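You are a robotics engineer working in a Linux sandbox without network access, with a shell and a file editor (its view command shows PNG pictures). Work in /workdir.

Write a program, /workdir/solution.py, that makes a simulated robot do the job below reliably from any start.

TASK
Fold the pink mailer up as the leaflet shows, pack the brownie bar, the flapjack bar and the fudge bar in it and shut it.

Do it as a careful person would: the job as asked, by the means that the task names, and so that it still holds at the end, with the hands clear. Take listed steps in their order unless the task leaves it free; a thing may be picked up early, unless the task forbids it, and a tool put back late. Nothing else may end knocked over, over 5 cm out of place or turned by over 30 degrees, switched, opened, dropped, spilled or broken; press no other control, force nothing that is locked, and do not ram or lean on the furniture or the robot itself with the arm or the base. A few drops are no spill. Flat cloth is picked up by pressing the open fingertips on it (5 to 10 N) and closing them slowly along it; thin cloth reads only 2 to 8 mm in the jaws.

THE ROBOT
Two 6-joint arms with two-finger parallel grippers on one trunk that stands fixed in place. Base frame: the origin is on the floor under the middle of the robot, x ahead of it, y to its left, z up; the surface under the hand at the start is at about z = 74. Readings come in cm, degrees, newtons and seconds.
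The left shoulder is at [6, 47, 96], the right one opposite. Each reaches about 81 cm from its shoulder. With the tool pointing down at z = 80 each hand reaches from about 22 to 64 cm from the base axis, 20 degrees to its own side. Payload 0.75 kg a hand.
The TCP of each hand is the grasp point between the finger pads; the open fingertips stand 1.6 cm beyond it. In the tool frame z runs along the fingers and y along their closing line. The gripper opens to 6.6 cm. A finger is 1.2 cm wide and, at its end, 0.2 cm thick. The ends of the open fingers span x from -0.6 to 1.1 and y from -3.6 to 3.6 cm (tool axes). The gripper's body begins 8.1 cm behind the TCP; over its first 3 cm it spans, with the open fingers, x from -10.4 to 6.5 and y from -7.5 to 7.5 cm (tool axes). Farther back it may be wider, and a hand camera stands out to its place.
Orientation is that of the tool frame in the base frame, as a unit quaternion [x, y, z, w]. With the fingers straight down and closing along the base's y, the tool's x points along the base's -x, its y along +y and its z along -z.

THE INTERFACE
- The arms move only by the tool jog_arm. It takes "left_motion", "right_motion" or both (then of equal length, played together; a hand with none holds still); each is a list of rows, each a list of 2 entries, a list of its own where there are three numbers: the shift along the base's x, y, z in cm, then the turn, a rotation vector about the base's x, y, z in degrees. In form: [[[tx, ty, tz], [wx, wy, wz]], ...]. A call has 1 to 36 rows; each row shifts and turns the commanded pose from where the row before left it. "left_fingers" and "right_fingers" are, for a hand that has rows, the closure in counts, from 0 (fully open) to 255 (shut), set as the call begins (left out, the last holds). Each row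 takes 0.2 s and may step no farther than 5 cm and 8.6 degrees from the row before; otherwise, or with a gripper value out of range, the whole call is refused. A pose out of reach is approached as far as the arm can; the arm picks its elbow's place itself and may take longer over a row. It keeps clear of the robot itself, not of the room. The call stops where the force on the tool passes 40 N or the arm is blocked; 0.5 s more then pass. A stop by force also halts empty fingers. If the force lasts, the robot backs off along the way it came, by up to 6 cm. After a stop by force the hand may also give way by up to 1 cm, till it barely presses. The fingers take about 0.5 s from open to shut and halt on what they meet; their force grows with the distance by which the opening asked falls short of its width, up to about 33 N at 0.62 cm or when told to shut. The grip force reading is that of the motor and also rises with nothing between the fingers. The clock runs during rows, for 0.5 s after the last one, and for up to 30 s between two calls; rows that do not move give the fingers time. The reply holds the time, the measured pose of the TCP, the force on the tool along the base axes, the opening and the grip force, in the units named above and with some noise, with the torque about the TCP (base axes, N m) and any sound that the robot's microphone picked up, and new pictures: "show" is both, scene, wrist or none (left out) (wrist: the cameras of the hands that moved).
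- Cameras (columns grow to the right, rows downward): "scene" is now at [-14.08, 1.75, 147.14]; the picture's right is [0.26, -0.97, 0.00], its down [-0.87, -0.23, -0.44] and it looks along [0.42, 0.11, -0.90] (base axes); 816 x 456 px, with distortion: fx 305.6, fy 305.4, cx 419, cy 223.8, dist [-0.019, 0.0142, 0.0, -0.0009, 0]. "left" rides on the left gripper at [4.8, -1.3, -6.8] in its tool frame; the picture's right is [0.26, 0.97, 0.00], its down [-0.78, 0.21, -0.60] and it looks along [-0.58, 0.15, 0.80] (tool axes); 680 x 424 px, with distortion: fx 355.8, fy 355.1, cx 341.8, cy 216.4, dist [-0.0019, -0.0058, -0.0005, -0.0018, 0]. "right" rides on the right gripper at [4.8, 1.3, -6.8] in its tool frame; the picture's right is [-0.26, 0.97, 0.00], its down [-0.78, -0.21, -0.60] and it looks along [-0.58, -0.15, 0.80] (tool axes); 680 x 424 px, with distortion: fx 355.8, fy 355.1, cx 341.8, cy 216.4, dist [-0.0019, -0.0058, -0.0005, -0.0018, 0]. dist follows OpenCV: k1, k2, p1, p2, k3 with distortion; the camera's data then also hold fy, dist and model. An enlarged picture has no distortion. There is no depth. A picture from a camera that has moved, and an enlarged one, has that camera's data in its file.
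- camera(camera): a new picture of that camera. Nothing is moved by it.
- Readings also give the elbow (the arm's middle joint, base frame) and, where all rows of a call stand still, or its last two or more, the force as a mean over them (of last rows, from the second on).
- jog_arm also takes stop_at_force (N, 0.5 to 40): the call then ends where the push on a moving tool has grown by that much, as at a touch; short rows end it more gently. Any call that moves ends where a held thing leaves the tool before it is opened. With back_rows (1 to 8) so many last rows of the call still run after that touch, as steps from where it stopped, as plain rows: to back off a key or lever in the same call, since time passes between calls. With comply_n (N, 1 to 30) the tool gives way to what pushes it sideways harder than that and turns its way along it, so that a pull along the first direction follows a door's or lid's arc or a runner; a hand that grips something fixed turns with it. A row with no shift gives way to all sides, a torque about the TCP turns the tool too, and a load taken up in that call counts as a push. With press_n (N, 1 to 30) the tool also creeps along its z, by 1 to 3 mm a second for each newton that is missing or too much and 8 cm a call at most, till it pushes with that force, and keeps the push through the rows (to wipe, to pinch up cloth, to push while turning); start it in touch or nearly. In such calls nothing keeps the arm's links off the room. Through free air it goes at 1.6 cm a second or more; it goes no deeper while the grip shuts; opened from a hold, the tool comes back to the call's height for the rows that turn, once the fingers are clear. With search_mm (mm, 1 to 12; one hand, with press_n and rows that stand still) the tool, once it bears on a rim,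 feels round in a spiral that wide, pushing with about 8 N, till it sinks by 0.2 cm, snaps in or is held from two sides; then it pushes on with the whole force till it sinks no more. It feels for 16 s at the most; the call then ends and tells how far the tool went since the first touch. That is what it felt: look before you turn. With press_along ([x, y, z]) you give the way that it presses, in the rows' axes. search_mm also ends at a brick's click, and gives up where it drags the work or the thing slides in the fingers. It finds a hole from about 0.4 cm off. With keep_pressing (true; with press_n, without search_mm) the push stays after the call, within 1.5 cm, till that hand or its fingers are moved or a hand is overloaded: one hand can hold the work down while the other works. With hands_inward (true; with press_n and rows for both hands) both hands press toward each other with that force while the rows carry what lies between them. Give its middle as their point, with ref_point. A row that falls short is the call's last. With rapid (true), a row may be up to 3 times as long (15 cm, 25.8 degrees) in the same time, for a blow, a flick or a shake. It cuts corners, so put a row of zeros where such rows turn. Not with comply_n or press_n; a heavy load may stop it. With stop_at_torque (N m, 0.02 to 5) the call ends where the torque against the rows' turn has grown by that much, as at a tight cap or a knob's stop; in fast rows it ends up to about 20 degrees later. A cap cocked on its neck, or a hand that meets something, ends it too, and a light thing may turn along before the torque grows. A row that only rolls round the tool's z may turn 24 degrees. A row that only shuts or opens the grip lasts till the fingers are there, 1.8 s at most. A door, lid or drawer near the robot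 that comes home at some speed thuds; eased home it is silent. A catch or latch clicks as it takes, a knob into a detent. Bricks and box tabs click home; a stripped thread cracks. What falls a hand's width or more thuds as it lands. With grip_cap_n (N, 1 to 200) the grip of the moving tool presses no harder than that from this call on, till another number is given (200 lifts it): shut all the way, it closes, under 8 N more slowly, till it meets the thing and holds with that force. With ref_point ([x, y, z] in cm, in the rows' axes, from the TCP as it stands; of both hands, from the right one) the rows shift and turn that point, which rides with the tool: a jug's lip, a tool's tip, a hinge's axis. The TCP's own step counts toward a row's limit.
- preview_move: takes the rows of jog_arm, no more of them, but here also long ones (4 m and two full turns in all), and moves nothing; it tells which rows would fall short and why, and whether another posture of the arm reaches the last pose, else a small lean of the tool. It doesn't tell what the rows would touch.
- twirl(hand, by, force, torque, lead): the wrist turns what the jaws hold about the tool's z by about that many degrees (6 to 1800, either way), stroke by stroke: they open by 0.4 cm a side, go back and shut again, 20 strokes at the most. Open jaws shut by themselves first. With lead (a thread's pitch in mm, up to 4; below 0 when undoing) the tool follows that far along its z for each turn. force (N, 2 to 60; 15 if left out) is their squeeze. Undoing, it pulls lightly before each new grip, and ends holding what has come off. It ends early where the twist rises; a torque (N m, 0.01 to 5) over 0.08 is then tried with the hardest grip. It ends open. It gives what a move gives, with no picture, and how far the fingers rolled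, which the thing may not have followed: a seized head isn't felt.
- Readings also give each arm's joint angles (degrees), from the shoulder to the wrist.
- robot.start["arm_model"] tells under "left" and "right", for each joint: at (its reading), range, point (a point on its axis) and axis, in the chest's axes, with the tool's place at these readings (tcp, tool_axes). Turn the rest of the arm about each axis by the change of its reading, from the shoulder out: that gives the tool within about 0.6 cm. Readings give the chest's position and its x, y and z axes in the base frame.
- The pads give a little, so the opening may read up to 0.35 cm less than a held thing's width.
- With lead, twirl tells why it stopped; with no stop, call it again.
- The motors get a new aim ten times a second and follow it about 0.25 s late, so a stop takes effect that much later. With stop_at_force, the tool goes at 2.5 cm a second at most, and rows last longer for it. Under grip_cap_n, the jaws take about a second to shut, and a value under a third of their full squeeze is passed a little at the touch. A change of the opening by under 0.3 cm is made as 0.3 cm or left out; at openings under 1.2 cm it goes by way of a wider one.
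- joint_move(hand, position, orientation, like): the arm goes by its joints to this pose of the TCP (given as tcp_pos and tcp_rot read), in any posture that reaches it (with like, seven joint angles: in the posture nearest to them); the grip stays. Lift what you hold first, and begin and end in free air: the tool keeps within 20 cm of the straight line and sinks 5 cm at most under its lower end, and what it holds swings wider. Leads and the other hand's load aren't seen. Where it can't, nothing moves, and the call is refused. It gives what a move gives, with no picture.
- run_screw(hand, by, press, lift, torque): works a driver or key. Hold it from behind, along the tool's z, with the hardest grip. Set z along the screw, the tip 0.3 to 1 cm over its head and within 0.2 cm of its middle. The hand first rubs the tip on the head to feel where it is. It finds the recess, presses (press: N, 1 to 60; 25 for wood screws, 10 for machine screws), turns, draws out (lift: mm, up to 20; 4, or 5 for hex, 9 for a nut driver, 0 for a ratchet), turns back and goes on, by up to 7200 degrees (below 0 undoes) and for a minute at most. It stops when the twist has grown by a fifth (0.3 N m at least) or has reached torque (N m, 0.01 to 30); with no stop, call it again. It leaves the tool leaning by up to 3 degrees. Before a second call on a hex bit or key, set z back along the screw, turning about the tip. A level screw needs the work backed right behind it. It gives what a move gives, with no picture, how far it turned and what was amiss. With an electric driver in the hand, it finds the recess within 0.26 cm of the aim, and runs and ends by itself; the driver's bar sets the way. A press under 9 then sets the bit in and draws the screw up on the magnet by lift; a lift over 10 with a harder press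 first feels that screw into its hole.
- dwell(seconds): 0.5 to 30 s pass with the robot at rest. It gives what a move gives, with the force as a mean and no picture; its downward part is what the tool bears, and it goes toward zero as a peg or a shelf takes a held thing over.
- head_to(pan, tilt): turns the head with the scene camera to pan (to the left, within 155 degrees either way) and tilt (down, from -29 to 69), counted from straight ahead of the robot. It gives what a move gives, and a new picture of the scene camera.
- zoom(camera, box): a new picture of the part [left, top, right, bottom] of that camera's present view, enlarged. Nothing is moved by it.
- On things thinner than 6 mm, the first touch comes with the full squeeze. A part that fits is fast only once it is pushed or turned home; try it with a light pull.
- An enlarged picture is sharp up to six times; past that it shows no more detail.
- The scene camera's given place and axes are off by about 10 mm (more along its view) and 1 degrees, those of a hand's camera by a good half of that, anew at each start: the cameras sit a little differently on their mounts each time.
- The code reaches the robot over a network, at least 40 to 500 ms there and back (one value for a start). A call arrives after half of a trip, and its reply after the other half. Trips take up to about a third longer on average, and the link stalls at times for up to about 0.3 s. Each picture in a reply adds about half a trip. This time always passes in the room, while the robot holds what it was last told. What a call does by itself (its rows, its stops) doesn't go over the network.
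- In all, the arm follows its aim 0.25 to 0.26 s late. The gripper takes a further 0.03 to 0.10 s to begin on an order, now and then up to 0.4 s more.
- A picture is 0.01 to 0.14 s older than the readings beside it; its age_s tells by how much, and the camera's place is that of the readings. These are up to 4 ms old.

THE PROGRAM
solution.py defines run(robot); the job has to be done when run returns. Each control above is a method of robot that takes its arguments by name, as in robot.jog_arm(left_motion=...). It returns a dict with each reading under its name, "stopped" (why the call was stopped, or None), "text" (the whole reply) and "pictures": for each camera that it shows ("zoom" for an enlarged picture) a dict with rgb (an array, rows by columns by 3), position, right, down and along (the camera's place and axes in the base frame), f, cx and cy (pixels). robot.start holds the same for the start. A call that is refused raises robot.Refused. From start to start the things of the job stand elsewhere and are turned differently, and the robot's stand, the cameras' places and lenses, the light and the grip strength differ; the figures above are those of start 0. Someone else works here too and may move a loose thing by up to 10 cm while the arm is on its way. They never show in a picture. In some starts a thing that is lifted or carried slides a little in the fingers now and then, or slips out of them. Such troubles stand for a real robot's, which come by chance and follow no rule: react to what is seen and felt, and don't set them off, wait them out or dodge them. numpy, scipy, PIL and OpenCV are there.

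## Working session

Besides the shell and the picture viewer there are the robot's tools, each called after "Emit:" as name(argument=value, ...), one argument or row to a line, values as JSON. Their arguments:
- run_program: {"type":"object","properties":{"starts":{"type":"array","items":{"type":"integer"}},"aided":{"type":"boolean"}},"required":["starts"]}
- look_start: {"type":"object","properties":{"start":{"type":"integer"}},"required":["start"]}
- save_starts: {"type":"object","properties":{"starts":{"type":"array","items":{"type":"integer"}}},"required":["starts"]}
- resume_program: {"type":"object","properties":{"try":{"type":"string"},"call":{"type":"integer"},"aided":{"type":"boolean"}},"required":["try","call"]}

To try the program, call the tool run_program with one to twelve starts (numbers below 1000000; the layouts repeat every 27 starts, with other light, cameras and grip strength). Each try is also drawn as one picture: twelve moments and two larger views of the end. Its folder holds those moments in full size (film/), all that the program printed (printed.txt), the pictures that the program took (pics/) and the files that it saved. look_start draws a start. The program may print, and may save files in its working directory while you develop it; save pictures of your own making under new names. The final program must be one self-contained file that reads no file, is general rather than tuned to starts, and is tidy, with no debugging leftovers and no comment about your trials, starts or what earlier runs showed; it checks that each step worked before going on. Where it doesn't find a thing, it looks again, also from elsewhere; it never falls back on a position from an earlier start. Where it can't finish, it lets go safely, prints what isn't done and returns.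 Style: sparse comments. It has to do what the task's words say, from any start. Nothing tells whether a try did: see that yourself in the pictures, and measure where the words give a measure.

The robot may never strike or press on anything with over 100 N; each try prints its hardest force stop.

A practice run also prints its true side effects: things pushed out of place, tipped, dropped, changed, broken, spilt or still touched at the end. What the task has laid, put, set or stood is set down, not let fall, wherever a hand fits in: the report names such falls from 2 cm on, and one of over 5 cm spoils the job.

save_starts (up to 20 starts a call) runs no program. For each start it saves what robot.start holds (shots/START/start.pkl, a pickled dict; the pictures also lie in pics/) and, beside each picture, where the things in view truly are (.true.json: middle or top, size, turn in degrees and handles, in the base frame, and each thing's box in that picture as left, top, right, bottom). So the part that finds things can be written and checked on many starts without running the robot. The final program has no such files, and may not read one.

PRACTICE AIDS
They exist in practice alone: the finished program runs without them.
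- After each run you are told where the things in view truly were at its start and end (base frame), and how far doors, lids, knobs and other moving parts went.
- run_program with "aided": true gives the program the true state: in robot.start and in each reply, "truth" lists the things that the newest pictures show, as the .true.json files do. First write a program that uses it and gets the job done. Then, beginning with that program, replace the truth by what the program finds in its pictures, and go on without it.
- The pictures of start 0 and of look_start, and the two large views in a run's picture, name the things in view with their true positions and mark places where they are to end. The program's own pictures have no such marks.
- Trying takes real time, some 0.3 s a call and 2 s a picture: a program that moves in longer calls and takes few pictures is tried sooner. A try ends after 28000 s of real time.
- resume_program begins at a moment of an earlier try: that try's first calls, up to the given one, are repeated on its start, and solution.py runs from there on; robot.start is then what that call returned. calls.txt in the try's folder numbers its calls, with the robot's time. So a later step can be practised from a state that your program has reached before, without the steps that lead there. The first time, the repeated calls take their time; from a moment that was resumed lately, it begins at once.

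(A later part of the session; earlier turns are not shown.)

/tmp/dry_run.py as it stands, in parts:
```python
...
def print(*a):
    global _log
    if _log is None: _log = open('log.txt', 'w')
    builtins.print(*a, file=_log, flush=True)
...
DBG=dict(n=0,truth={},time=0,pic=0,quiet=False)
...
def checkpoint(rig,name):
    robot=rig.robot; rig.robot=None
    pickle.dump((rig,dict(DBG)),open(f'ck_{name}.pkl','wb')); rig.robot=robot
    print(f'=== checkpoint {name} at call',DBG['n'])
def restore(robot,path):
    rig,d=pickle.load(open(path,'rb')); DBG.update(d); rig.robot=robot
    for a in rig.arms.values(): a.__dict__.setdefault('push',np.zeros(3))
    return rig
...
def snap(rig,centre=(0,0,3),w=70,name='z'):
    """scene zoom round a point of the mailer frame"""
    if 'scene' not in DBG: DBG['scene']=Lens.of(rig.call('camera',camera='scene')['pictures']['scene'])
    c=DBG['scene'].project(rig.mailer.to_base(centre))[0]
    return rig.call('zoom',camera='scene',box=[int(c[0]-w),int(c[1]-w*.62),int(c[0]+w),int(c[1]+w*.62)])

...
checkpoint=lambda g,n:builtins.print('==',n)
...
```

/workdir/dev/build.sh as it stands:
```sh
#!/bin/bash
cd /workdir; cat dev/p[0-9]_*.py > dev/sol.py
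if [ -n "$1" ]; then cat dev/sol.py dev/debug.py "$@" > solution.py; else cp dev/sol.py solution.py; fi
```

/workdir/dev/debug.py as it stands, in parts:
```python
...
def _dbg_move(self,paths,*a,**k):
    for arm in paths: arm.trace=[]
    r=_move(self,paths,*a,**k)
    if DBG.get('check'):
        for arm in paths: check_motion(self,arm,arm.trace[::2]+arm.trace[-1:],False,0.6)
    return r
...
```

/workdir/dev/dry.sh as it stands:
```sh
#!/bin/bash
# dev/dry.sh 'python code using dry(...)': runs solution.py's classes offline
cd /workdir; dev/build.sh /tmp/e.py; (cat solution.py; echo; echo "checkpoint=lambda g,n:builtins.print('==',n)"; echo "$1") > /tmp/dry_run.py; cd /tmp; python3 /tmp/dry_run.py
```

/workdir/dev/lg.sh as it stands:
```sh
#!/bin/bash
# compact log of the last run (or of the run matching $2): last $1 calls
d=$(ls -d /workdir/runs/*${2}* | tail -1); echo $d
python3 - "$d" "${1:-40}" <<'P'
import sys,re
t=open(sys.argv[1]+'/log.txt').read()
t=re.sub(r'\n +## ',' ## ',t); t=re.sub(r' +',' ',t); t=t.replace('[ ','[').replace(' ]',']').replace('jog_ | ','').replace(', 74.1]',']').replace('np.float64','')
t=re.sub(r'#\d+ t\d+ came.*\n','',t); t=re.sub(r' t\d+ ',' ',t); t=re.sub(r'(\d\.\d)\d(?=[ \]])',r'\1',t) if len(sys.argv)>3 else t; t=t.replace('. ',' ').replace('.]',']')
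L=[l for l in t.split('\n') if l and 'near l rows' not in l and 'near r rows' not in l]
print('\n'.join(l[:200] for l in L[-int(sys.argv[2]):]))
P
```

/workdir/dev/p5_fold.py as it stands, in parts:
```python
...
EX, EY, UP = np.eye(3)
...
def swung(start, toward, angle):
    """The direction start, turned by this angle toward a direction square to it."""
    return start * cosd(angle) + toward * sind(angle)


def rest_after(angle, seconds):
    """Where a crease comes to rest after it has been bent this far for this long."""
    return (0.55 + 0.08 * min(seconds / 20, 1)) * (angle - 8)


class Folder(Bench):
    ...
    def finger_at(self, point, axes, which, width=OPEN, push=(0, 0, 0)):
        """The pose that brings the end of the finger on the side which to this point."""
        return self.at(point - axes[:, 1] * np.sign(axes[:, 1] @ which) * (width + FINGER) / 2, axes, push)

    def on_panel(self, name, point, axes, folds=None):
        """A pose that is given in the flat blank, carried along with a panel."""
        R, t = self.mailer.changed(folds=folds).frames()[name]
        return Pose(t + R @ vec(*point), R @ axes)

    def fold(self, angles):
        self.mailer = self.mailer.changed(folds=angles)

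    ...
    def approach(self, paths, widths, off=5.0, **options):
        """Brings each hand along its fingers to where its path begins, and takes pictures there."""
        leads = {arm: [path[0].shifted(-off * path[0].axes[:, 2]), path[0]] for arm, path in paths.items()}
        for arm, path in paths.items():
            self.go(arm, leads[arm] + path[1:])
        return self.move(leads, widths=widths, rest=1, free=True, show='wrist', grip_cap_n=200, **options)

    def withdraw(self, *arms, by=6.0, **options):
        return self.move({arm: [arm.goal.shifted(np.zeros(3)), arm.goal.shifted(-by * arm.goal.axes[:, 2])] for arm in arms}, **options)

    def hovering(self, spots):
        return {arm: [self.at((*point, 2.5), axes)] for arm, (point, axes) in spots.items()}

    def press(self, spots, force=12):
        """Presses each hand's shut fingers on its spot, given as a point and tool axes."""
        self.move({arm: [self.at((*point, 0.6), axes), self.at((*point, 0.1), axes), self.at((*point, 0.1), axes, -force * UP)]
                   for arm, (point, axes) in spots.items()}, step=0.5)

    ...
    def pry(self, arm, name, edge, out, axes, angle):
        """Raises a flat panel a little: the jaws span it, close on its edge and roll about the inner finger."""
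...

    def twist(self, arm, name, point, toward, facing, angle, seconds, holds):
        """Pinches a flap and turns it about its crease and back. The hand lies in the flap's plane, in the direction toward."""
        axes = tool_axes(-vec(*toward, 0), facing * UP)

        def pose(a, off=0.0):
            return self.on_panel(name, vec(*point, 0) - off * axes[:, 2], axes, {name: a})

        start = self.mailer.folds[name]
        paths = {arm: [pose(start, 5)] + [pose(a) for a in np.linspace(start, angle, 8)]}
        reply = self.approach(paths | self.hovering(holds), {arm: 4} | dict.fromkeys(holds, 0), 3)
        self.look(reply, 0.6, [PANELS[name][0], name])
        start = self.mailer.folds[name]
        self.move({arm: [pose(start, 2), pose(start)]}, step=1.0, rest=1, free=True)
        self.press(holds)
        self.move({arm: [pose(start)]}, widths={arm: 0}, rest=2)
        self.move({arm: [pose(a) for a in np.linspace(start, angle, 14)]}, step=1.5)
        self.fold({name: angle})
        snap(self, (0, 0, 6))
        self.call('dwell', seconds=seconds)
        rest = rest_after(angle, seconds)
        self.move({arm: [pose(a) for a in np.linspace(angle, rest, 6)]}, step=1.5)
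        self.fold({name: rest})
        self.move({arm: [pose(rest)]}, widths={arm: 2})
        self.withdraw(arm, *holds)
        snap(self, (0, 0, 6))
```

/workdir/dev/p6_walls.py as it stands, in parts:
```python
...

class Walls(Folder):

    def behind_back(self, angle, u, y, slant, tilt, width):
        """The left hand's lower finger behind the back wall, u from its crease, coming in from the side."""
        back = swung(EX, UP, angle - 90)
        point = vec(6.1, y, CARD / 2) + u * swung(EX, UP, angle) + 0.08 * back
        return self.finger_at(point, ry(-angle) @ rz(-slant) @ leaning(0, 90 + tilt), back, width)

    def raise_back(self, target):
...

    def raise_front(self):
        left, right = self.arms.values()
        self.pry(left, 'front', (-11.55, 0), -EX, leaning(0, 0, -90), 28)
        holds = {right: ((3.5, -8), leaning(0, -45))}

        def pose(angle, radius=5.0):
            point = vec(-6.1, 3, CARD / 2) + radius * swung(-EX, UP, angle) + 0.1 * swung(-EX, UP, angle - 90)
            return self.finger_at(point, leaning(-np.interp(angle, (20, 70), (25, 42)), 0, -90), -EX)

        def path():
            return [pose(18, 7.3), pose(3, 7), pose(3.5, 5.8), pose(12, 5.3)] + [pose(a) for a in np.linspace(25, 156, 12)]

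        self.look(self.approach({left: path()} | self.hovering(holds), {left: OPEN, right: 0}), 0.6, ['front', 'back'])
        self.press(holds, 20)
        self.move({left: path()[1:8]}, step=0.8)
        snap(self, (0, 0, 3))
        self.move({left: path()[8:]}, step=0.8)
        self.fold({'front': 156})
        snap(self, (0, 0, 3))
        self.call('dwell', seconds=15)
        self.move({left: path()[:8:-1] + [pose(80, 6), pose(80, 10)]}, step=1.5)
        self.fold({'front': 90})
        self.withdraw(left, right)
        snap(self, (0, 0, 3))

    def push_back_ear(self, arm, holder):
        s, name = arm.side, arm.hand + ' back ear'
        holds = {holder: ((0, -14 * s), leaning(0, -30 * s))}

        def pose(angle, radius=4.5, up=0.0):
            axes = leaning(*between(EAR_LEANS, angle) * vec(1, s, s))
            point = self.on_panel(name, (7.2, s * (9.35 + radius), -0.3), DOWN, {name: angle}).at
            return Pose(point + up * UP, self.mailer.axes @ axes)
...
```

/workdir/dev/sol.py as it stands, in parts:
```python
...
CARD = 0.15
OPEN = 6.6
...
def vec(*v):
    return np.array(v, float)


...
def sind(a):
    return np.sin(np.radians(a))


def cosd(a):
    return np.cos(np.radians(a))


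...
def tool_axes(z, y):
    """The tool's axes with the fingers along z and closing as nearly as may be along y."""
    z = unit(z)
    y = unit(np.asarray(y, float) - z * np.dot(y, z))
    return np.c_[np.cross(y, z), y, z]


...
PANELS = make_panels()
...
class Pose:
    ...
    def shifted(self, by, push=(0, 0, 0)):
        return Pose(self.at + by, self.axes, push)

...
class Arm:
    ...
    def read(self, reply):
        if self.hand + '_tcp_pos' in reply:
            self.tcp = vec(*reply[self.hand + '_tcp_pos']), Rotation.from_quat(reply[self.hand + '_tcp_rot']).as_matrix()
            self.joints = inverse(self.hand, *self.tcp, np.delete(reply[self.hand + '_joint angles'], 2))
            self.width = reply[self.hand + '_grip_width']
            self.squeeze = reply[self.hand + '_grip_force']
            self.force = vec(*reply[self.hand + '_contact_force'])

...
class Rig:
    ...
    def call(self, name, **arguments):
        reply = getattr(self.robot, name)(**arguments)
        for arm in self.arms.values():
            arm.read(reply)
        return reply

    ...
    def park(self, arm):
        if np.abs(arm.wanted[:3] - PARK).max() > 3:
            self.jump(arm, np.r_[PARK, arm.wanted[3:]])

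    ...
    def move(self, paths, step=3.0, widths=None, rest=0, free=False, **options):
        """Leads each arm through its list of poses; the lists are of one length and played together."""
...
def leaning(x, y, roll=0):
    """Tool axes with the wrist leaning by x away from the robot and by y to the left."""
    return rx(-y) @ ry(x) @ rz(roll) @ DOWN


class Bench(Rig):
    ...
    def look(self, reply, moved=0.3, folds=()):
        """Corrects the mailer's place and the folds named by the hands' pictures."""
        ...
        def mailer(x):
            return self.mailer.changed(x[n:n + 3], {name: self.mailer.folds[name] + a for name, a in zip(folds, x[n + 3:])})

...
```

```bash
cd /workdir
python3 - <<'E'
import re
p='/workdir/dev/p5_fold.py'; t=open(p).read()
t=t[:t.index('    def twist(')]+'''    def hem(self, arm, name, point, toward, facing, holds, depth=2.3, seconds=0):
        """Sweeps a flap round its crease with one open finger and squeezes it flat, from where it springs back to square.

        The point on the crease and the direction toward the wrist are given in the flat blank.
        """
        parent, _, axis, _ = PANELS[name]
        out, axes = np.cross(UP, vec(*axis, 0)), tool_axes(-vec(*toward, 0), facing * UP)

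        def pose(offset):
            return self.on_panel(parent, vec(*point, 0) + offset, axes)

        def sweep():
            first = min(self.mailer.folds[name], 50) - 35
            return [pose(3.8 * swung(out, UP, a) - 3.4 * UP) for a in np.linspace(first, 110, 10)] + [pose(-depth * out)]

        reply = self.approach({arm: [sweep()[0].shifted(-3 * sweep()[0].axes[:, 2])] + sweep()} | self.hovering(holds),
                              {arm: OPEN} | dict.fromkeys(holds, 0), 3)
        self.look(reply, 0.6, [parent])
        self.press(holds, 15)
        self.move({arm: sweep()}, step=1.0, rest=1, free=True)
        snap(self, (0, 0, 4))
        self.move({arm: sweep()[-1:]}, widths={arm: 0.3}, rest=1)
        snap(self, (0, 0, 4))
        if seconds:
            self.call('dwell', seconds=seconds)
        self.move({arm: sweep()[-1:]}, widths={arm: OPEN})
        self.fold({name: rest_after(172, seconds)})
        self.move({arm: sweep()[:-4:-1]}, step=1.5)
        self.withdraw(arm, *holds)
'''
open(p,'w').write(t)
p='/workdir/dev/p6_walls.py'; t=open(p).read()
t=re.sub(r'def between\(.*?class Walls','class Walls',t,flags=re.S)
t=t[:t.index('    def raise_front(')]+'''    def raise_front(self):
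        left, right = self.arms.values()
        self.pry(left, 'front', (-11.55, 0), -EX, leaning(0, 0, -90), 28)
        holds = {right: ((3, -8), leaning(0, -45))}

        def pose(angle, radius=5.0):
            point = vec(-6.1, 3, CARD / 2) + radius * swung(-EX, UP, angle) + 0.1 * swung(-EX, UP, angle - 90)
            return self.finger_at(point, leaning(-np.interp(angle, (20, 70), (25, 42)), 0, -90), -EX)

        def path():
            return [pose(18, 7.3), pose(3, 7), pose(3.5, 5.8), pose(12, 5.3)] + [pose(a) for a in np.linspace(25, 166, 13)]

        self.look(self.approach({left: path()} | self.hovering(holds), {left: OPEN, right: 0}), 0.6, ['front', 'back'])
        self.press(holds, 20)
        self.move({left: path()[1:8]}, step=0.8)
        snap(self, (0, 0, 3))
        self.move({left: path()[8:]}, step=0.8)
        self.fold({'front': 166})
        snap(self, (0, 0, 3))
        self.move({left: path()[:8:-1] + [pose(80, 6), pose(80, 10)]}, step=1.5)
        self.fold({'front': 88})
        self.withdraw(left, right)
        snap(self, (0, 0, 3))

    def turn_ear(self, arm, holder, end):
        s = arm.side
        holds = {holder: ((0, -14 * s), leaning(0, -30 * s))}
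        if end == 'front':
            self.hem(arm, arm.hand + ' front ear', (-10.2, 9.35 * s), (-1, 0), -s, holds)
        else:
            self.hem(arm, arm.hand + ' back ear', (10.5, 9.35 * s), (sind(20), s * cosd(20)), 1 if s > 0 else -1, holds, 1.8)
'''
open(p,'w').write(t)
E
cat > /tmp/e.py <<'E'
def survey(g):
    for a in g.arms.values(): g.park(a)
    snap(g,(2,0,5),110)
def steps(g):
    L,R=g.arms.values()
    g.raise_front(); survey(g)
    checkpoint(g,'d')
    g.turn_ear(L,R,'back'); survey(g)
    g.turn_ear(R,L,'back'); survey(g)
    checkpoint(g,'e')
    g.turn_ear(L,R,'front'); survey(g)
    g.turn_ear(R,L,'front'); survey(g)
    checkpoint(g,'f')
def run(robot):
    g=restore(robot,'../036_start26/ck_c.pkl'); g.__class__=Walls; g.fold({'back':80})
    steps(g)
E
dev/dry.sh "g=dry(Walls,Mailer(40.5,4,0,{'back':82,'left wing':9})); steps(g)"
```

```text
   near l rows raise_front B82 rail/plate=0.5
== d
   near l jump go<approach<hem B82 d405/table=-0.9
   near l rows approach<hem<turn_ear B82 d405/table=-1.9
   near l rows hem<turn_ear B82 d405/table=-3.0 cam/l.wing=0.2
   near l rows hem<turn_ear B82 d405/table=-2.2 cam/l.wing=0.2
   near l rows hem<turn_ear B82 d405/table=-2.2 cam/l.wing=0.2
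   near l rows hem<turn_ear B82 d405/table=-2.2 cam/l.wing=0.2
   near l rows withdraw<hem<turn_ear B82 d405/table=-2.1
   near l jump park<survey B82 d405/table=-0.1
   near r jump go<approach<hem B82 d405/table=-0.9
   near r rows approach<hem<turn_ear B82 d405/table=-1.9
   near r rows hem<turn_ear B82 d405/table=-3.0 cam/r.wing=0.4
   near r rows hem<turn_ear B82 d405/table=-2.2 cam/r.wing=0.6
   near r rows hem<turn_ear B82 d405/table=-2.2 cam/r.wing=0.6
   near r rows hem<turn_ear B82 d405/table=-2.2 cam/r.wing=0.6
   near r rows withdraw<hem<turn_ear B82 d405/table=-2.1
   near r jump park<survey B82 d405/table=-0.1
== e
== f
```

```bash
cd /workdir; sed -i 's/(sind(20), s \* cosd(20)), 1 if s > 0 else -1, holds, 1.8)/(sind(20), s * cosd(20)), -s, holds, 1.8)/' dev/p6_walls.py; dev/dry.sh "g=dry(Walls,Mailer(40.5,4,0,{'back':82,'left wing':9})); steps(g)"
```

```text
   near l rows raise_front B82 rail/plate=0.5
== d
   near l rows hem<turn_ear B82 cam/table=0.5
   near r rows hem<turn_ear B82 cam/table=0.5
== e
== f
```

```bash
cd /workdir; sed -i 's/(10.5, 9.35 \* s), (sind(20), s \* cosd(20))/(10.6, 9.35 * s), (sind(23), s * cosd(23))/' dev/p6_walls.py; sed -i 's/check_motion(self,arm,arm.trace\[::2\]+arm.trace\[-1:\],False,0.6)/check_motion(self,arm,arm.trace[::2]+arm.trace[-1:],False,DBG.get("lim",0.6))/' dev/debug.py; dev/dry.sh "g=dry(Walls,Mailer(40.5,4,0,{'back':82,'left wing':9})); DBG['lim']=1.5; steps(g)"
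```

```text
   near l rows approach<raise_front B82 rail/plate=1.1
   near r rows approach<raise_front B82 d405/r.wing=0.7
   near r rows press<raise_front B82 d405/r.wing=0.8 rail/table=1.1 rail/r.back ear=1.3 body/r.wing=1.3
   near l rows raise_front B82 rail/plate=0.5
   near r rows withdraw<raise_front B82 rail/table=1.1 rail/r.back ear=1.3 body/r.wing=1.3
== d
   near l rows hem<turn_ear B82 d405/l.wing=0.6 rail/l.wing=0.9 cam/table=1.2
   near l rows hem<turn_ear B82 d405/l.wing=0.6 rail/l.wing=0.9
   near l rows hem<turn_ear B82 d405/l.wing=0.6 rail/l.wing=0.9
   near l rows hem<turn_ear B82 d405/l.wing=0.6 rail/l.wing=0.9
   near r rows hem<turn_ear B82 d405/r.wing=0.5 rail/r.wing=1.1 cam/table=1.2
   near r rows hem<turn_ear B82 d405/r.wing=0.5 rail/r.wing=1.1
   near r rows hem<turn_ear B82 d405/r.wing=0.5 rail/r.wing=1.1
   near r rows hem<turn_ear B82 d405/r.wing=0.5 rail/r.wing=1.1
== e
== f
```

```bash
cd /workdir; sed -i 's/(sind(23), s \* cosd(23))/(sind(21), s * cosd(21))/' dev/p6_walls.py; for r in "0, -42, -20" "0, -40, -40" "5, -45, -15"; do sed -i "s/holds = {right: ((3, -8), leaning(.*))}/holds = {right: ((3, -8), leaning($r))}/" dev/p6_walls.py; echo $r; dev/dry.sh "g=dry(Walls,Mailer(40.5,4,0,{'back':82,'left wing':9})); DBG['lim']=1.6; g.raise_front()"; done
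```

```text
0, -42, -20
   near r jump go<approach<raise_front B82 fing/r.wing=0.3 rail/r.wing=0.6
   near l rows approach<raise_front B82 rail/plate=1.1
   near r rows approach<raise_front B82 rail/r.wing=0.1 body/r.wing=0.6 rail/lid=0.7
   near r rows press<raise_front B82 rail/r.wing=0.0 body/r.wing=0.4 rail/lid=0.7 rail/table=1.4
   near l rows raise_front B82 rail/plate=0.5
   near r rows withdraw<raise_front B82 rail/r.wing=0.1 rail/lid=0.7 body/r.wing=0.7 rail/table=1.4
0, -40, -40
   near r jump go<approach<raise_front B82 fing/r.wing=0.0 rail/r.wing=0.3
   near l rows approach<raise_front B82 rail/plate=1.1
   near r rows approach<raise_front B82 rail/r.wing=0.0 body/r.wing=0.7 rail/lid=0.7
   near r rows press<raise_front B82 rail/r.wing=0.1 rail/lid=0.4 body/r.wing=0.7 rail/r.back ear=1.5
   near l rows raise_front B82 rail/plate=0.5
   near r rows withdraw<raise_front B82 rail/r.wing=0.0 rail/lid=0.4 body/r.wing=1.3 rail/r.back ear=1.5
5, -45, -15
   near r jump go<approach<raise_front B82 fing/r.wing=0.0 rail/r.wing=0.1
   near l rows approach<raise_front B82 rail/plate=1.1
   near r rows approach<raise_front B82 rail/r.wing=0.0 body/r.wing=0.2 rail/lid=0.7
   near r rows press<raise_front B82 rail/r.wing=0.0 body/r.wing=0.3 rail/lid=0.6 rail/table=0.7 rail/r.back ear=0.8
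   near l rows raise_front B82 rail/plate=0.5
   near r rows withdraw<raise_front B82 rail/r.wing=0.3 rail/lid=0.6 rail/table=0.7 rail/r.back ear=0.8 body/r.wing=0.9
```

```bash
cd /workdir; for r in "-8, -45, 10" "-10, -45, 0" "0, -45, 20"; do sed -i "s/holds = {right: ((3, -8), leaning(.*))}/holds = {right: ((3, -8), leaning($r))}/" dev/p6_walls.py; echo $r; dev/dry.sh "g=dry(Walls,Mailer(40.5,4,0,{'back':82,'left wing':9})); DBG['lim']=2; g.raise_front()"; done
```

```text
-8, -45, 10
   near l rows approach<raise_front B82 rail/plate=1.1
   near r rows approach<raise_front B82 d405/r.wing=0.4
   near r rows press<raise_front B82 d405/r.wing=0.3 rail/table=0.9
   near l rows raise_front B82 rail/plate=0.5
   near r rows withdraw<raise_front B82 d405/r.wing=0.4 rail/table=0.9 cam/r.front ear=1.8
-10, -45, 0
   near l rows approach<raise_front B82 rail/plate=1.1
   near r rows approach<raise_front B82 d405/r.wing=0.6
   near r rows press<raise_front B82 d405/r.wing=0.5 rail/table=0.8
   near l rows raise_front B82 rail/plate=0.5
   near r rows withdraw<raise_front B82 rail/table=0.8 d405/r.wing=1.3 cam/r.front ear=1.5
0, -45, 20
   near l rows approach<raise_front B82 rail/plate=1.1
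   near r rows approach<raise_front B82 d405/r.wing=0.2 body/r.wing=2.0
   near r rows press<raise_front B82 d405/r.wing=0.1 rail/r.back ear=1.0 rail/table=1.0
   near l rows raise_front B82 rail/plate=0.5
   near r rows withdraw<raise_front B82 d405/r.wing=0.1 rail/r.back ear=1.0 rail/table=1.0
```

```bash
cd /workdir; sed -i "s/holds = {right: ((3, -8), leaning(.*))}/holds = {right: ((3, -8.3), leaning(0, -45))}/" dev/p6_walls.py; dev/build.sh /tmp/e.py
```

```text
(no output)
```

Emit:
resume_program(
  try="036_start26",
  call=114,
  aided=true,
)

```text
start 26: the program crashed; ended at 398 s after 48 calls; force stops 0; side effects: none; picture: runs/037_start26/film.png
truly, at the start (base frame, cm): pink mailer middle [31.5, -3.0, 74.1], turned -87.0 degrees; brownie bar middle [32.6, 32.6, 74.9], turned 144.0 degrees; pink mailer inside top [31.9, -2.9, 74.2], turned -87.0 degrees; flapjack bar middle [30.5, -34.2, 74.8], turned 31.0 degrees; fudge bar middle [51.3, -31.8, 74.8], turned 109.0 degrees; pink mailer left outer wall middle [30.9, 9.8, 74.1], turned to 0.0 degrees (shut 90.0, open 0.0); pink mailer left back ear middle [40.1, 9.5, 74.1], turned to 0.0 degrees (shut 90.0, open 0.0); pink mailer left wall top middle [30.7, 13.2, 74.1], turned to 0.0 degrees (shut 90.0, open 0.0); pink mailer left inner wall middle [30.6, 16.6, 74.1], turned to 0.0 degrees (shut 90.0, open 0.0); pink mailer back wall middle [40.8, -2.5, 74.1], turned to -0.0 degrees (shut 90.0, open 0.0); pink mailer left front ear middle [21.8, 8.6, 74.1], turned to -0.0 degrees (shut 90.0, open 0.0); pink mailer left lid wing middle [49.6, 9.1, 74.1], turned to 0.0 degrees (shut 90.0, open 0.0); pink mailer right inner wall middle [32.5, -22.6, 74.1], turned to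 0.0 degrees (shut 90.0, open 0.0); pink mailer right wall top middle [32.3, -19.2, 74.1], turned to 0.0 degrees (shut 90.0, open 0.0); pink mailer front wall middle [22.3, -3.4, 74.1], turned to 0.0 degrees (shut 90.0, open 0.0); pink mailer right outer wall middle [32.2, -15.7, 74.1], turned to 0.0 degrees (shut 90.0, open 0.0)
truly, at the end (base frame, cm): pink mailer middle [44.8, 2.3, 74.1], turned -89.0 degrees; brownie bar middle [32.6, 32.6, 74.9], turned 144.0 degrees; pink mailer inside top [45.2, 2.3, 74.2], turned -89.0 degrees; flapjack bar middle [30.5, -34.2, 74.8], turned 31.0 degrees; fudge bar middle [51.3, -31.8, 74.8], turned 109.0 degrees; pink mailer front wall middle [35.6, 2.1, 74.1], turned to -0.0 degrees (shut 90.0, open 0.0); pink mailer right front ear middle [35.9, -10.0, 74.1], turned to 0.2 degrees (shut 90.0, open 0.0); pink mailer left front ear middle [35.4, 14.1, 74.2], turned to 1.1 degrees (shut 90.0, open 0.0); pink mailer right outer wall middle [45.1, -10.5, 74.1], turned to 0.2 degrees (shut 90.0, open 0.0); pink mailer left outer wall middle [44.6, 15.1, 74.1], turned to 0.2 degrees (shut 90.0, open 0.0); pink mailer back wall middle [52.0, 2.4, 77.1], turned to 71.0 degrees (shut 90.0, open 0.0); pink mailer right wall top middle [45.2, -14.0, 74.1], turned to 0.1 degrees (shut 90.0, open 0.0); pink mailer left wall top middle [44.5, 18.5, 74.1], turned to 0.0 degrees (shut 90.0, open 0.0); pink mailer lid middle [55.0, 2.5, 85.8], turned to -0.5 degrees (shut 90.0, open 0.0); pink mailer right back ear middle [52.2, -9.6, 77.0], turned to -1.3 degrees (shut 90.0, open 0.0); pink mailer left back ear middle [51.6, 14.5, 77.0], turned to 1.0 degrees (shut 90.0, open 0.0)
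truly, parts that move: pink mailer left outer wall turns from 90 (shut) to 0 (open) degrees: 0 at the start, 0 to 1 on the way, 0.2 at the end; pink mailer left back ear turns from 90 (shut) to 0 (open) degrees: 0 at the start, -1.6 to 2.2 on the way, 1 at the end; pink mailer left wall top turns from 90 (shut) to 0 (open) degrees: 0 at the start, 0 to 0 on the way, 0 at the end; pink mailer left inner wall turns from 90 (shut) to 0 (open) degrees: 0 at the start, 0 to 0 on the way, 0 at the end; pink mailer back wall turns from 90 (shut) to 0 (open) degrees: -0 at the start, -0 to 139.9 on the way, 71 at the end; pink mailer left front ear turns from 90 (shut) to 0 (open) degrees: -0 at the start, -0 to 1.2 on the way, 1.1 at the end; pink mailer left lid wing turns from 90 (shut) to 0 (open) degrees: 0 at the start, 0 to 23.5 on the way, 8.8 at the end; pink mailer right inner wall turns from 90 (shut) to 0 (open) degrees: 0 at the start, 0 to 0.2 on the way, 0.2 at the end
Traceback (most recent call last):
  File "solution.py", line 1114, in run
    steps(g)
    ~~~~~^^^
  File "solution.py", line 1104, in steps
    g.raise_front(); survey(g)
    ~~~~~~~~~~~~~^^
  File "solution.py", line 919, in raise_front
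    self.pry(left, 'front', (-11.55, 0), -EX, leaning(0, 0, -90), 28)
    ~~~~~~~~^^^^^^^^^^^^^^^^^^^^^^^^^^^^^^^^^^^^^^^^^^^^^^^^^^^^^^^^^
  File "solution.py", line 821, in pry
    raise Trouble(f'the {name} would not come off the table')
sol_dbg.Trouble: the front would not come off the table
```

```bash
cd /workdir; dev/lg.sh 50 | cut -c1-170
```

```text
/workdir/runs/037_start26
#118 l [-8.82 0.36 1.12] e[-0.22 0.36 -0.31] F[-6 9 3] w6.60/0 ## [[41.1, 4.1] -1 t0] F=1.2 B=80 Lid=-0.6 lfe=1.2 lbe=1.0 rbe=-1.3 lo=0.5 ro=0.5
 look [-0.05 -0.42 -0.84] arm [0 0 -0.04] [22] {} [40.45 3.58 -0.84]
#119 l [-8.58 -0.54 0.25] e[0.02 -0.54 0.32] F[-3 4 22] w6.60/0
#120 l [-9.15 -0.61 0.18] e[-0.55 -0.61 0.26] F[1 -2 24] w5.34/2
#121 l [-8.76 -0.65 0.97] e[-0.91 -0.65 0.18] F[-12 10 16] w5.25/0
#122 l [-8.06 -0.5 5.38] e[-0.12 -0.5 -0.01] F[11 -12 -4] w6.54/0
#124 l [-8.62 -0.26 1.55] e[0.08 -0.26 0.14] F[2 -2 4] w6.54/0 ## [[42.6, 4.2] 2 t0] B=76 Lid=-0.6 lfe=1.2 lbe=1.0 rbe=-1.3 lo=0.4 ro=0.4
 look [-0 -0.2 0.06] arm [0 0 -0] [2] {} [40.44 3.39 -0.78]
#125 l [-8.53 -0.14 0.1] e[0.16 -0.14 0.19] F[-5 10 24] w6.56/1
#126 l [-8.77 -0.21 0.08] e[-0.07 -0.21 0.17] F[-2 5 24] w5.41/5
#127 l [-8.45 -0.21 0.96] e[-0.47 -0.21 0.17] F[-11 13 19] w5.10/0
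#128 l [-8.23 -0.36 5.33] e[-0.15 -0.36 -0.07] F[10 -15 -5] w6.60/0
#130 l [-8.48 -0.12 1.33] e[0.07 -0.12 -0.12] F[2 -3 3] w6.60/0 ## [[42.6, 3.9] 2 t0] B=74 Lid=-0.5 lfe=1.1 lbe=1.0 rbe=-1.3 lo=0.4 ro=0.4
 look [-0 -0.34 0.46] arm [0 0 -0.01] [3] {} [40.44 3.05 -0.32]
#131 l [-8.69 -0.19 0.07] e[-0.14 -0.19 0.13] F[-6 7 21] w6.56/0
#132 l [-8.18 -0.2 0.09] e[0.37 -0.2 0.15] F[-2 6 19] w5.42/0
#133 l [-8.04 -0 4.92] e[-0.08 -0 -0.06] F[-2 1 -5] w6.60/0
#135 l [-8.65 0.1 1.42] e[-0.06 0.1 0.04] F[0 -1 4] w6.60/0 ## [[43.0, 3.8] 2 t0] B=74 lfe=1.1 lbe=1.0 rbe=-1.3 lo=0.3 ro=0.4
 look [0 0.03 0.03] arm [-0 -0 0] [2] {} [40.44 3.08 -0.28]
#136 l [-8.54 0.05 0.09] e[0.06 0.05 0.2] F[3 -4 24] w6.60/0
#137 l [-9.01 0.02 0.09] e[-0.42 0.02 0.21] F[1 -5 25] w5.47/6
#138 l [-8.56 -0.11 0.98] e[-0.64 -0.11 0.18] F[-11 12 18] w5.15/0
#139 l [-8.25 -0.07 5.16] e[-0.25 -0.07 -0.24] F[10 -14 -4] w6.56/0
#141 l [-8.82 0.03 1.4] e[-0.02 0.03 -0.02] F[-2 4 4] w6.56/0 ## [[43.3, 3.3] 1 t0] B=73 lfe=1.1 lbe=1.0 rbe=-1.3 lo=0.3 ro=0.3
 look [0 -0.38 0.52] arm [-0 0 -0.01] [2] {} [40.44 2.69 0.23]
#142 l [-8.8 -0.26 0.08] e[-0 -0.26 0.16] F[-7 10 22] w6.54/0
#143 l [-8.54 -0.29 0.06] e[0.26 -0.29 0.13] F[1 -0 21] w5.32/3
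#144 l [-8.31 -0.26 0.95] e[-0.27 -0.26 0.18] F[-5 4 14] w5.08/0
#145 l [-8.21 -0.27 5.48] e[-0.08 -0.27 0.09] F[10 -13 -4] w6.60/0
#147 l [-8.57 -0.15 1.58] e[0.08 -0.15 0.11] F[0 -2 3] w6.60/0 ## [[43.6, 3.1] 1 t0] B=72 lfe=1.1 lbe=1.0 rbe=-1.3 lo=0.3 ro=0.3
 look [0 -0.27 0.3] arm [-0 0 -0.01] [2] {} [40.44 2.42 0.53]
#148 l [-8.69 -0.09 0.13] e[-0.04 -0.09 0.16] F[-5 8 25] w6.54/0
#149 l [-8.08 -0.1 0.1] e[0.57 -0.1 0.13] F[-3 7 20] w5.24/1
#150 l [-8.15 0.04 4.89] e[-0.18 0.04 -0.1] F[-1 -0 -6] w6.60/0
#152 l [-8.51 0.02 1.28] e[-0.01 0.02 -0.13] F[2 -1 3] w6.60/0 ## [[44.0, 3.0] 1 t0] B=72 lfe=1.1 lbe=1.0 rbe=-1.3 lo=0.3 ro=0.3
 look [0 -0.05 0.05] arm [-0 0 -0] [1] {} [40.44 2.37 0.58]
#153 l [-8.4 0.11 0.08] e[0.1 0.11 0.17] F[-7 11 23] w6.60/0
#154 l [-8.28 0.07 0.09] e[0.22 0.07 0.18] F[-6 9 22] w5.63/4
#155 l [-8.03 0.14 1.02] e[-0.14 0.14 0.2] F[-8 11 16] w5.41/0
#156 l [-8.12 -0.19 5.21] e[-0.13 -0.19 -0.2] F[11 -14 -4] w6.60/0
#158 l [-8.84 -0.06 1.4] e[-0.14 -0.06 0.04] F[1 -2 3] w6.60/0 ## [[44.2, 2.6] 1 t0] B=71 lfe=1.1 lbe=1.0 rbe=-1.3 lo=0.3 ro=0.3
 look [0 -0.26 0.28] arm [-0 0 -0.01] [1] {} [40.45 2.12 0.86]
#159 l [-8.56 -0.01 0.14] e[0.13 -0.01 0.28] F[-3 8 24] w6.60/0
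#160 l [-9.12 -0.03 0.08] e[-0.42 -0.03 0.22] F[-1 1 26] w5.42/3
#161 l [-8.85 -0.03 0.98] e[-0.86 -0.03 0.19] F[-12 15 19] w5.17/0
#162 l [-8.25 -0.13 5.27] e[-0.17 -0.13 -0.13] F[8 -13 -4] w6.56/0
```

```bash
cd /workdir; grep -B1 '##' runs/037_start26/log.txt | grep -o '^#[0-9]* t[0-9]*\|B=[0-9]*' | paste - - | tr '\n' ';'; echo;  grep -B1 '##' runs/036_start26/log.txt | grep -o '^#[0-9]* t[0-9]*\|B=[0-9]*' | tr '\n' ' '; echo; ls runs; python3 - <<'E'
from PIL import Image
import glob
f=sorted(glob.glob('/workdir/runs/037_start26/*fit_left.png'))[:2]
im=Image.new('RGB',(1360,424))
for k,x in enumerate(f): im.paste(Image.open(x),(680*k,0))
im.save('/tmp/m.png')
E
```

```text
#118 t288	B=80;#124 t303	B=76;#130 t320	B=74;#135 t330	B=74;#141 t345	B=73;#147 t361	B=72;#152 t371	B=72;#158 t386	B=71;
#79 t177 #89 t206 #93 t216 B=27 #94 t216 B=27 #99 t223 B=53 #103 t230 B=71 #105 t233 B=98 #107 t236 B=127 #109 t239 B=139 #114 t277 B=80 
002_start19
004_start19
005_start7
006_start7
007_start18
008_start7
009_start7
010_start7
011_start11
012_start7
013_start7
014_start7
015_start7
016_start7
017_start7
018_start7
019_start7
020_start7
021_start7
022_start7
023_start7
024_start7
025_start7
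026_start25
026_start26
026_start33
026_start6
026_start8
027_start7
028_start7
029_start7
030_start7
031_start26
032_start26
033_start26
034_start26
035_start26
036_start26
037_start26
```

View /tmp/m.png

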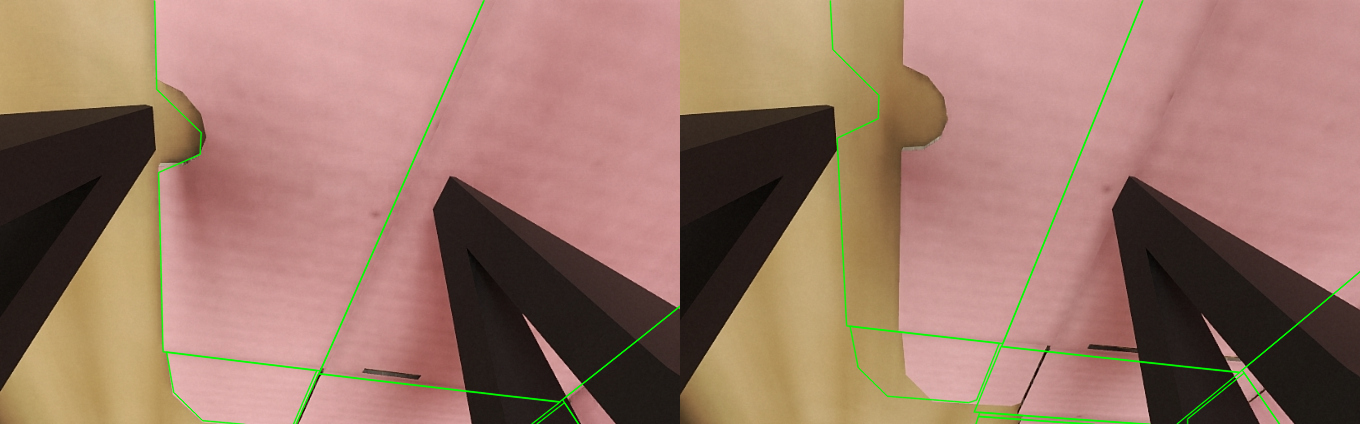

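```bash
cd /workdir; for r in 023_start7 024_start7 025_start7 026_start26; do echo $r; python3 - $r <<'E'
import sys,re
t=open(f'/workdir/runs/{sys.argv[1]}/log.txt').read()
print('; '.join(f"{a}:"+' '.join(x for x in re.findall(r'\w+=\d\d+',b)) for a,b in re.findall(r' t(\d+) [^\n]*\n +## ([^\n]*)',t))[:1500])
E
done
```

```text
023_start7
28:; 38:; 58:rbe=11; 73:rbe=86; 76:rbe=86; 96:rbe=86; 111:lbe=87 rbe=86; 111:lbe=87 rbe=86
024_start7
114:lbe=87 rbe=86; 122:lbe=91 rbe=86; 124:lbe=87 rbe=86; 124:B=10 lbe=87 rbe=86; 126:B=20 lbe=90 rbe=86; 126:B=20 lbe=90 rbe=86; 129:B=29 lbe=93 rbe=86; 129:B=29 lbe=93 rbe=86; 133:B=29 lbe=89; 133:B=29 lbe=89; 256:B=28 lbe=90 rbe=86; 264:B=10 lbe=87; 264:B=10 lbe=87
025_start7
114:lbe=87 rbe=86; 116:lbe=87 rbe=89; 117:lbe=87 rbe=96; 119:lbe=87 rbe=109; 120:lbe=87 rbe=86; 124:lbe=87 rbe=86; 143:lbe=87 rbe=86; 148:lbe=87 rbe=86 ri=12; 149:lbe=87 rbe=86 ri=15; 151:lbe=87 rbe=86 ro=12 ri=19; 152:lbe=87 rbe=86 ro=20 ri=21; 154:lbe=87 rbe=86 ro=31 ri=18; 155:lbe=87 rbe=86 ro=42 ri=12; 155:lbe=87 rbe=86 ro=42 ri=12; 155:lbe=87 rbe=86 ro=42 ri=12; 158:lbe=87 rbe=86 ro=18 ri=11; 179:lbe=87 rbe=86 ro=18 ri=11; 182:lbe=87 rbe=86 ro=42 ri=12; 213:lbe=87 rbe=86 ro=44 ri=11; 216:lbe=87 rbe=86 ro=22 ri=11; 236:lbe=87 rbe=86 ro=22 ri=11; 239:lbe=87 rbe=86 ro=43 ri=11; 331:lbe=87 rbe=86 ro=44 ri=11; 334:lbe=87 rbe=86 ro=22 ri=11; 355:lbe=87 rbe=86 ro=22 ri=11; 358:lbe=87 rbe=86 ro=44 ri=11; 541:lbe=87 rbe=86 ro=44 ri=11; 544:lbe=87 rbe=86 ro=23 ri=11; 565:lbe=87 rbe=86 ro=23 ri=11; 565:lbe=87 rbe=86 ro=23 ri=11
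026_start26
5:; 7:; 9:; 12:; 16:; 18:; 26:; 47:rbe=11; 55:rbe=86; 58:rbe=43; 61:rbe=130; 64:rbe=67; 68:rbe=172; 71:rbe=91; 76:rbe=172; 100:rbe=104
```

```bash
cd /workdir; cat > /tmp/e2.py <<'E'
def run(robot):
    g=restore(robot,'../036_start26/ck_c.pkl'); g.__class__=Walls; g.fold({'back':80})
    for a in g.arms.values(): g.park(a)
    for k in range(7):
        snap(g,(2,0,5),110); print(DBG['truth']['pink mailer back wall']['now']); g.call('dwell',seconds=20)
E
dev/build.sh /tmp/e2.py
```

```text
(no output)
```

Emit:
resume_program(
  try="036_start26",
  call=114,
  aided=true,
)

```text
start 26: the program ran to its end; ended at 429 s after 15 calls; force stops 0; side effects: none; picture: runs/038_start26/film.png
truly, at the start (base frame, cm): pink mailer middle [31.5, -3.0, 74.1], turned -87.0 degrees; brownie bar middle [32.6, 32.6, 74.9], turned 144.0 degrees; pink mailer inside top [31.9, -2.9, 74.2], turned -87.0 degrees; flapjack bar middle [30.5, -34.2, 74.8], turned 31.0 degrees; fudge bar middle [51.3, -31.8, 74.8], turned 109.0 degrees; pink mailer left outer wall middle [30.9, 9.8, 74.1], turned to 0.0 degrees (shut 90.0, open 0.0); pink mailer left back ear middle [40.1, 9.5, 74.1], turned to 0.0 degrees (shut 90.0, open 0.0); pink mailer left wall top middle [30.7, 13.2, 74.1], turned to 0.0 degrees (shut 90.0, open 0.0); pink mailer left inner wall middle [30.6, 16.6, 74.1], turned to 0.0 degrees (shut 90.0, open 0.0); pink mailer back wall middle [40.8, -2.5, 74.1], turned to -0.0 degrees (shut 90.0, open 0.0); pink mailer left front ear middle [21.8, 8.6, 74.1], turned to -0.0 degrees (shut 90.0, open 0.0); pink mailer left lid wing middle [49.6, 9.1, 74.1], turned to 0.0 degrees (shut 90.0, open 0.0); pink mailer right inner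 wall middle [32.5, -22.6, 74.1], turned to 0.0 degrees (shut 90.0, open 0.0); pink mailer right wall top middle [32.3, -19.2, 74.1], turned to 0.0 degrees (shut 90.0, open 0.0); pink mailer front wall middle [22.3, -3.4, 74.1], turned to 0.0 degrees (shut 90.0, open 0.0); pink mailer right outer wall middle [32.2, -15.7, 74.1], turned to 0.0 degrees (shut 90.0, open 0.0)
truly, at the end (base frame, cm): pink mailer middle [41.1, 4.1, 74.1], turned -91.0 degrees; brownie bar middle [32.6, 32.6, 74.9], turned 144.0 degrees; pink mailer inside top [41.5, 4.1, 74.2], turned -91.0 degrees; flapjack bar middle [30.5, -34.2, 74.8], turned 31.0 degrees; fudge bar middle [51.3, -31.8, 74.8], turned 109.0 degrees; pink mailer tuck flap middle [51.1, 4.0, 95.0], turned to 0.1 degrees (shut 90.0, open 0.0); pink mailer left lid wing middle [49.2, 15.1, 86.5], turned to 8.8 degrees (shut 90.0, open 0.0); pink mailer right lid wing middle [49.3, -7.2, 86.4], turned to 0.0 degrees (shut 90.0, open 0.0); pink mailer lid middle [49.4, 4.0, 86.3], turned to -0.6 degrees (shut 90.0, open 0.0); pink mailer left front ear middle [32.1, 16.3, 74.2], turned to 1.2 degrees (shut 90.0, open 0.0); pink mailer left back ear middle [47.8, 16.1, 77.1], turned to 1.0 degrees (shut 90.0, open 0.0); pink mailer left inner wall middle [41.3, 23.7, 74.2], turned to 0.0 degrees (shut 90.0, open 0.0); pink mailer left wall top middle [41.3, 20.3, 74.2], turned to 0.0 degrees (shut 90.0, open 0.0); pink mailer left outer wall middle [41.2, 16.9, 74.1], turned to 0.5 degrees (shut 90.0, open 0.0)
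truly, parts that move: pink mailer left outer wall turns from 90 (shut) to 0 (open) degrees: 0 at the start, 0 to 0.5 on the way, 0.5 at the end; pink mailer left back ear turns from 90 (shut) to 0 (open) degrees: 0 at the start, 0 to 1 on the way, 1 at the end; pink mailer left wall top turns from 90 (shut) to 0 (open) degrees: 0 at the start, 0 to 0 on the way, 0 at the end; pink mailer left inner wall turns from 90 (shut) to 0 (open) degrees: 0 at the start, 0 to 0 on the way, 0 at the end; pink mailer back wall turns from 90 (shut) to 0 (open) degrees: -0 at the start, -0 to 79.8 on the way, 79.8 at the end; pink mailer left front ear turns from 90 (shut) to 0 (open) degrees: -0 at the start, -0 to 1.2 on the way, 1.2 at the end; pink mailer left lid wing turns from 90 (shut) to 0 (open) degrees: 0 at the start, 0 to 8.8 on the way, 8.8 at the end; pink mailer right inner wall turns from 90 (shut) to 0 (open) degrees: 0 at the start, 0 to 0 on the way, 0 at the end
```

```bash
cd /workdir; dev/lg.sh 50 | cut -c1-100 | grep -v dwel
```

```text
/workdir/runs/038_start26
#116 zoom ## [[41.1, 4.1] -1 t0] Lid=-0.6 lfe=1.2 lbe=1.0 lo=0.5 lw=8.8
79.8
#118 zoom ## [[41.1, 4.1] -1 t0] F=1.2 Lid=-0.6 lfe=1.2 lbe=1.0 lo=0.5 lw=8.8
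79.8
#120 zoom ## [[41.1, 4.1] -1 t0] F=1.2 Lid=-0.6 lfe=1.2 lbe=1.0 lo=0.5 lw=8.8
79.8
#122 zoom ## [[41.1, 4.1] -1 t0] F=1.2 Lid=-0.6 lfe=1.2 lbe=1.0 lo=0.5 lw=8.8
79.8
#124 zoom ## [[41.1, 4.1] -1 t0] F=1.2 Lid=-0.6 lfe=1.2 lbe=1.0 lo=0.5 lw=8.8
79.8
#126 zoom ## [[41.1, 4.1] -1 t0] F=1.2 Lid=-0.6 lfe=1.2 lbe=1.0 lo=0.5 lw=8.8
79.8
#128 zoom ## [[41.1, 4.1] -1 t0] Lid=-0.6 lfe=1.2 lbe=1.0 lo=0.5 lw=8.8
79.8
```

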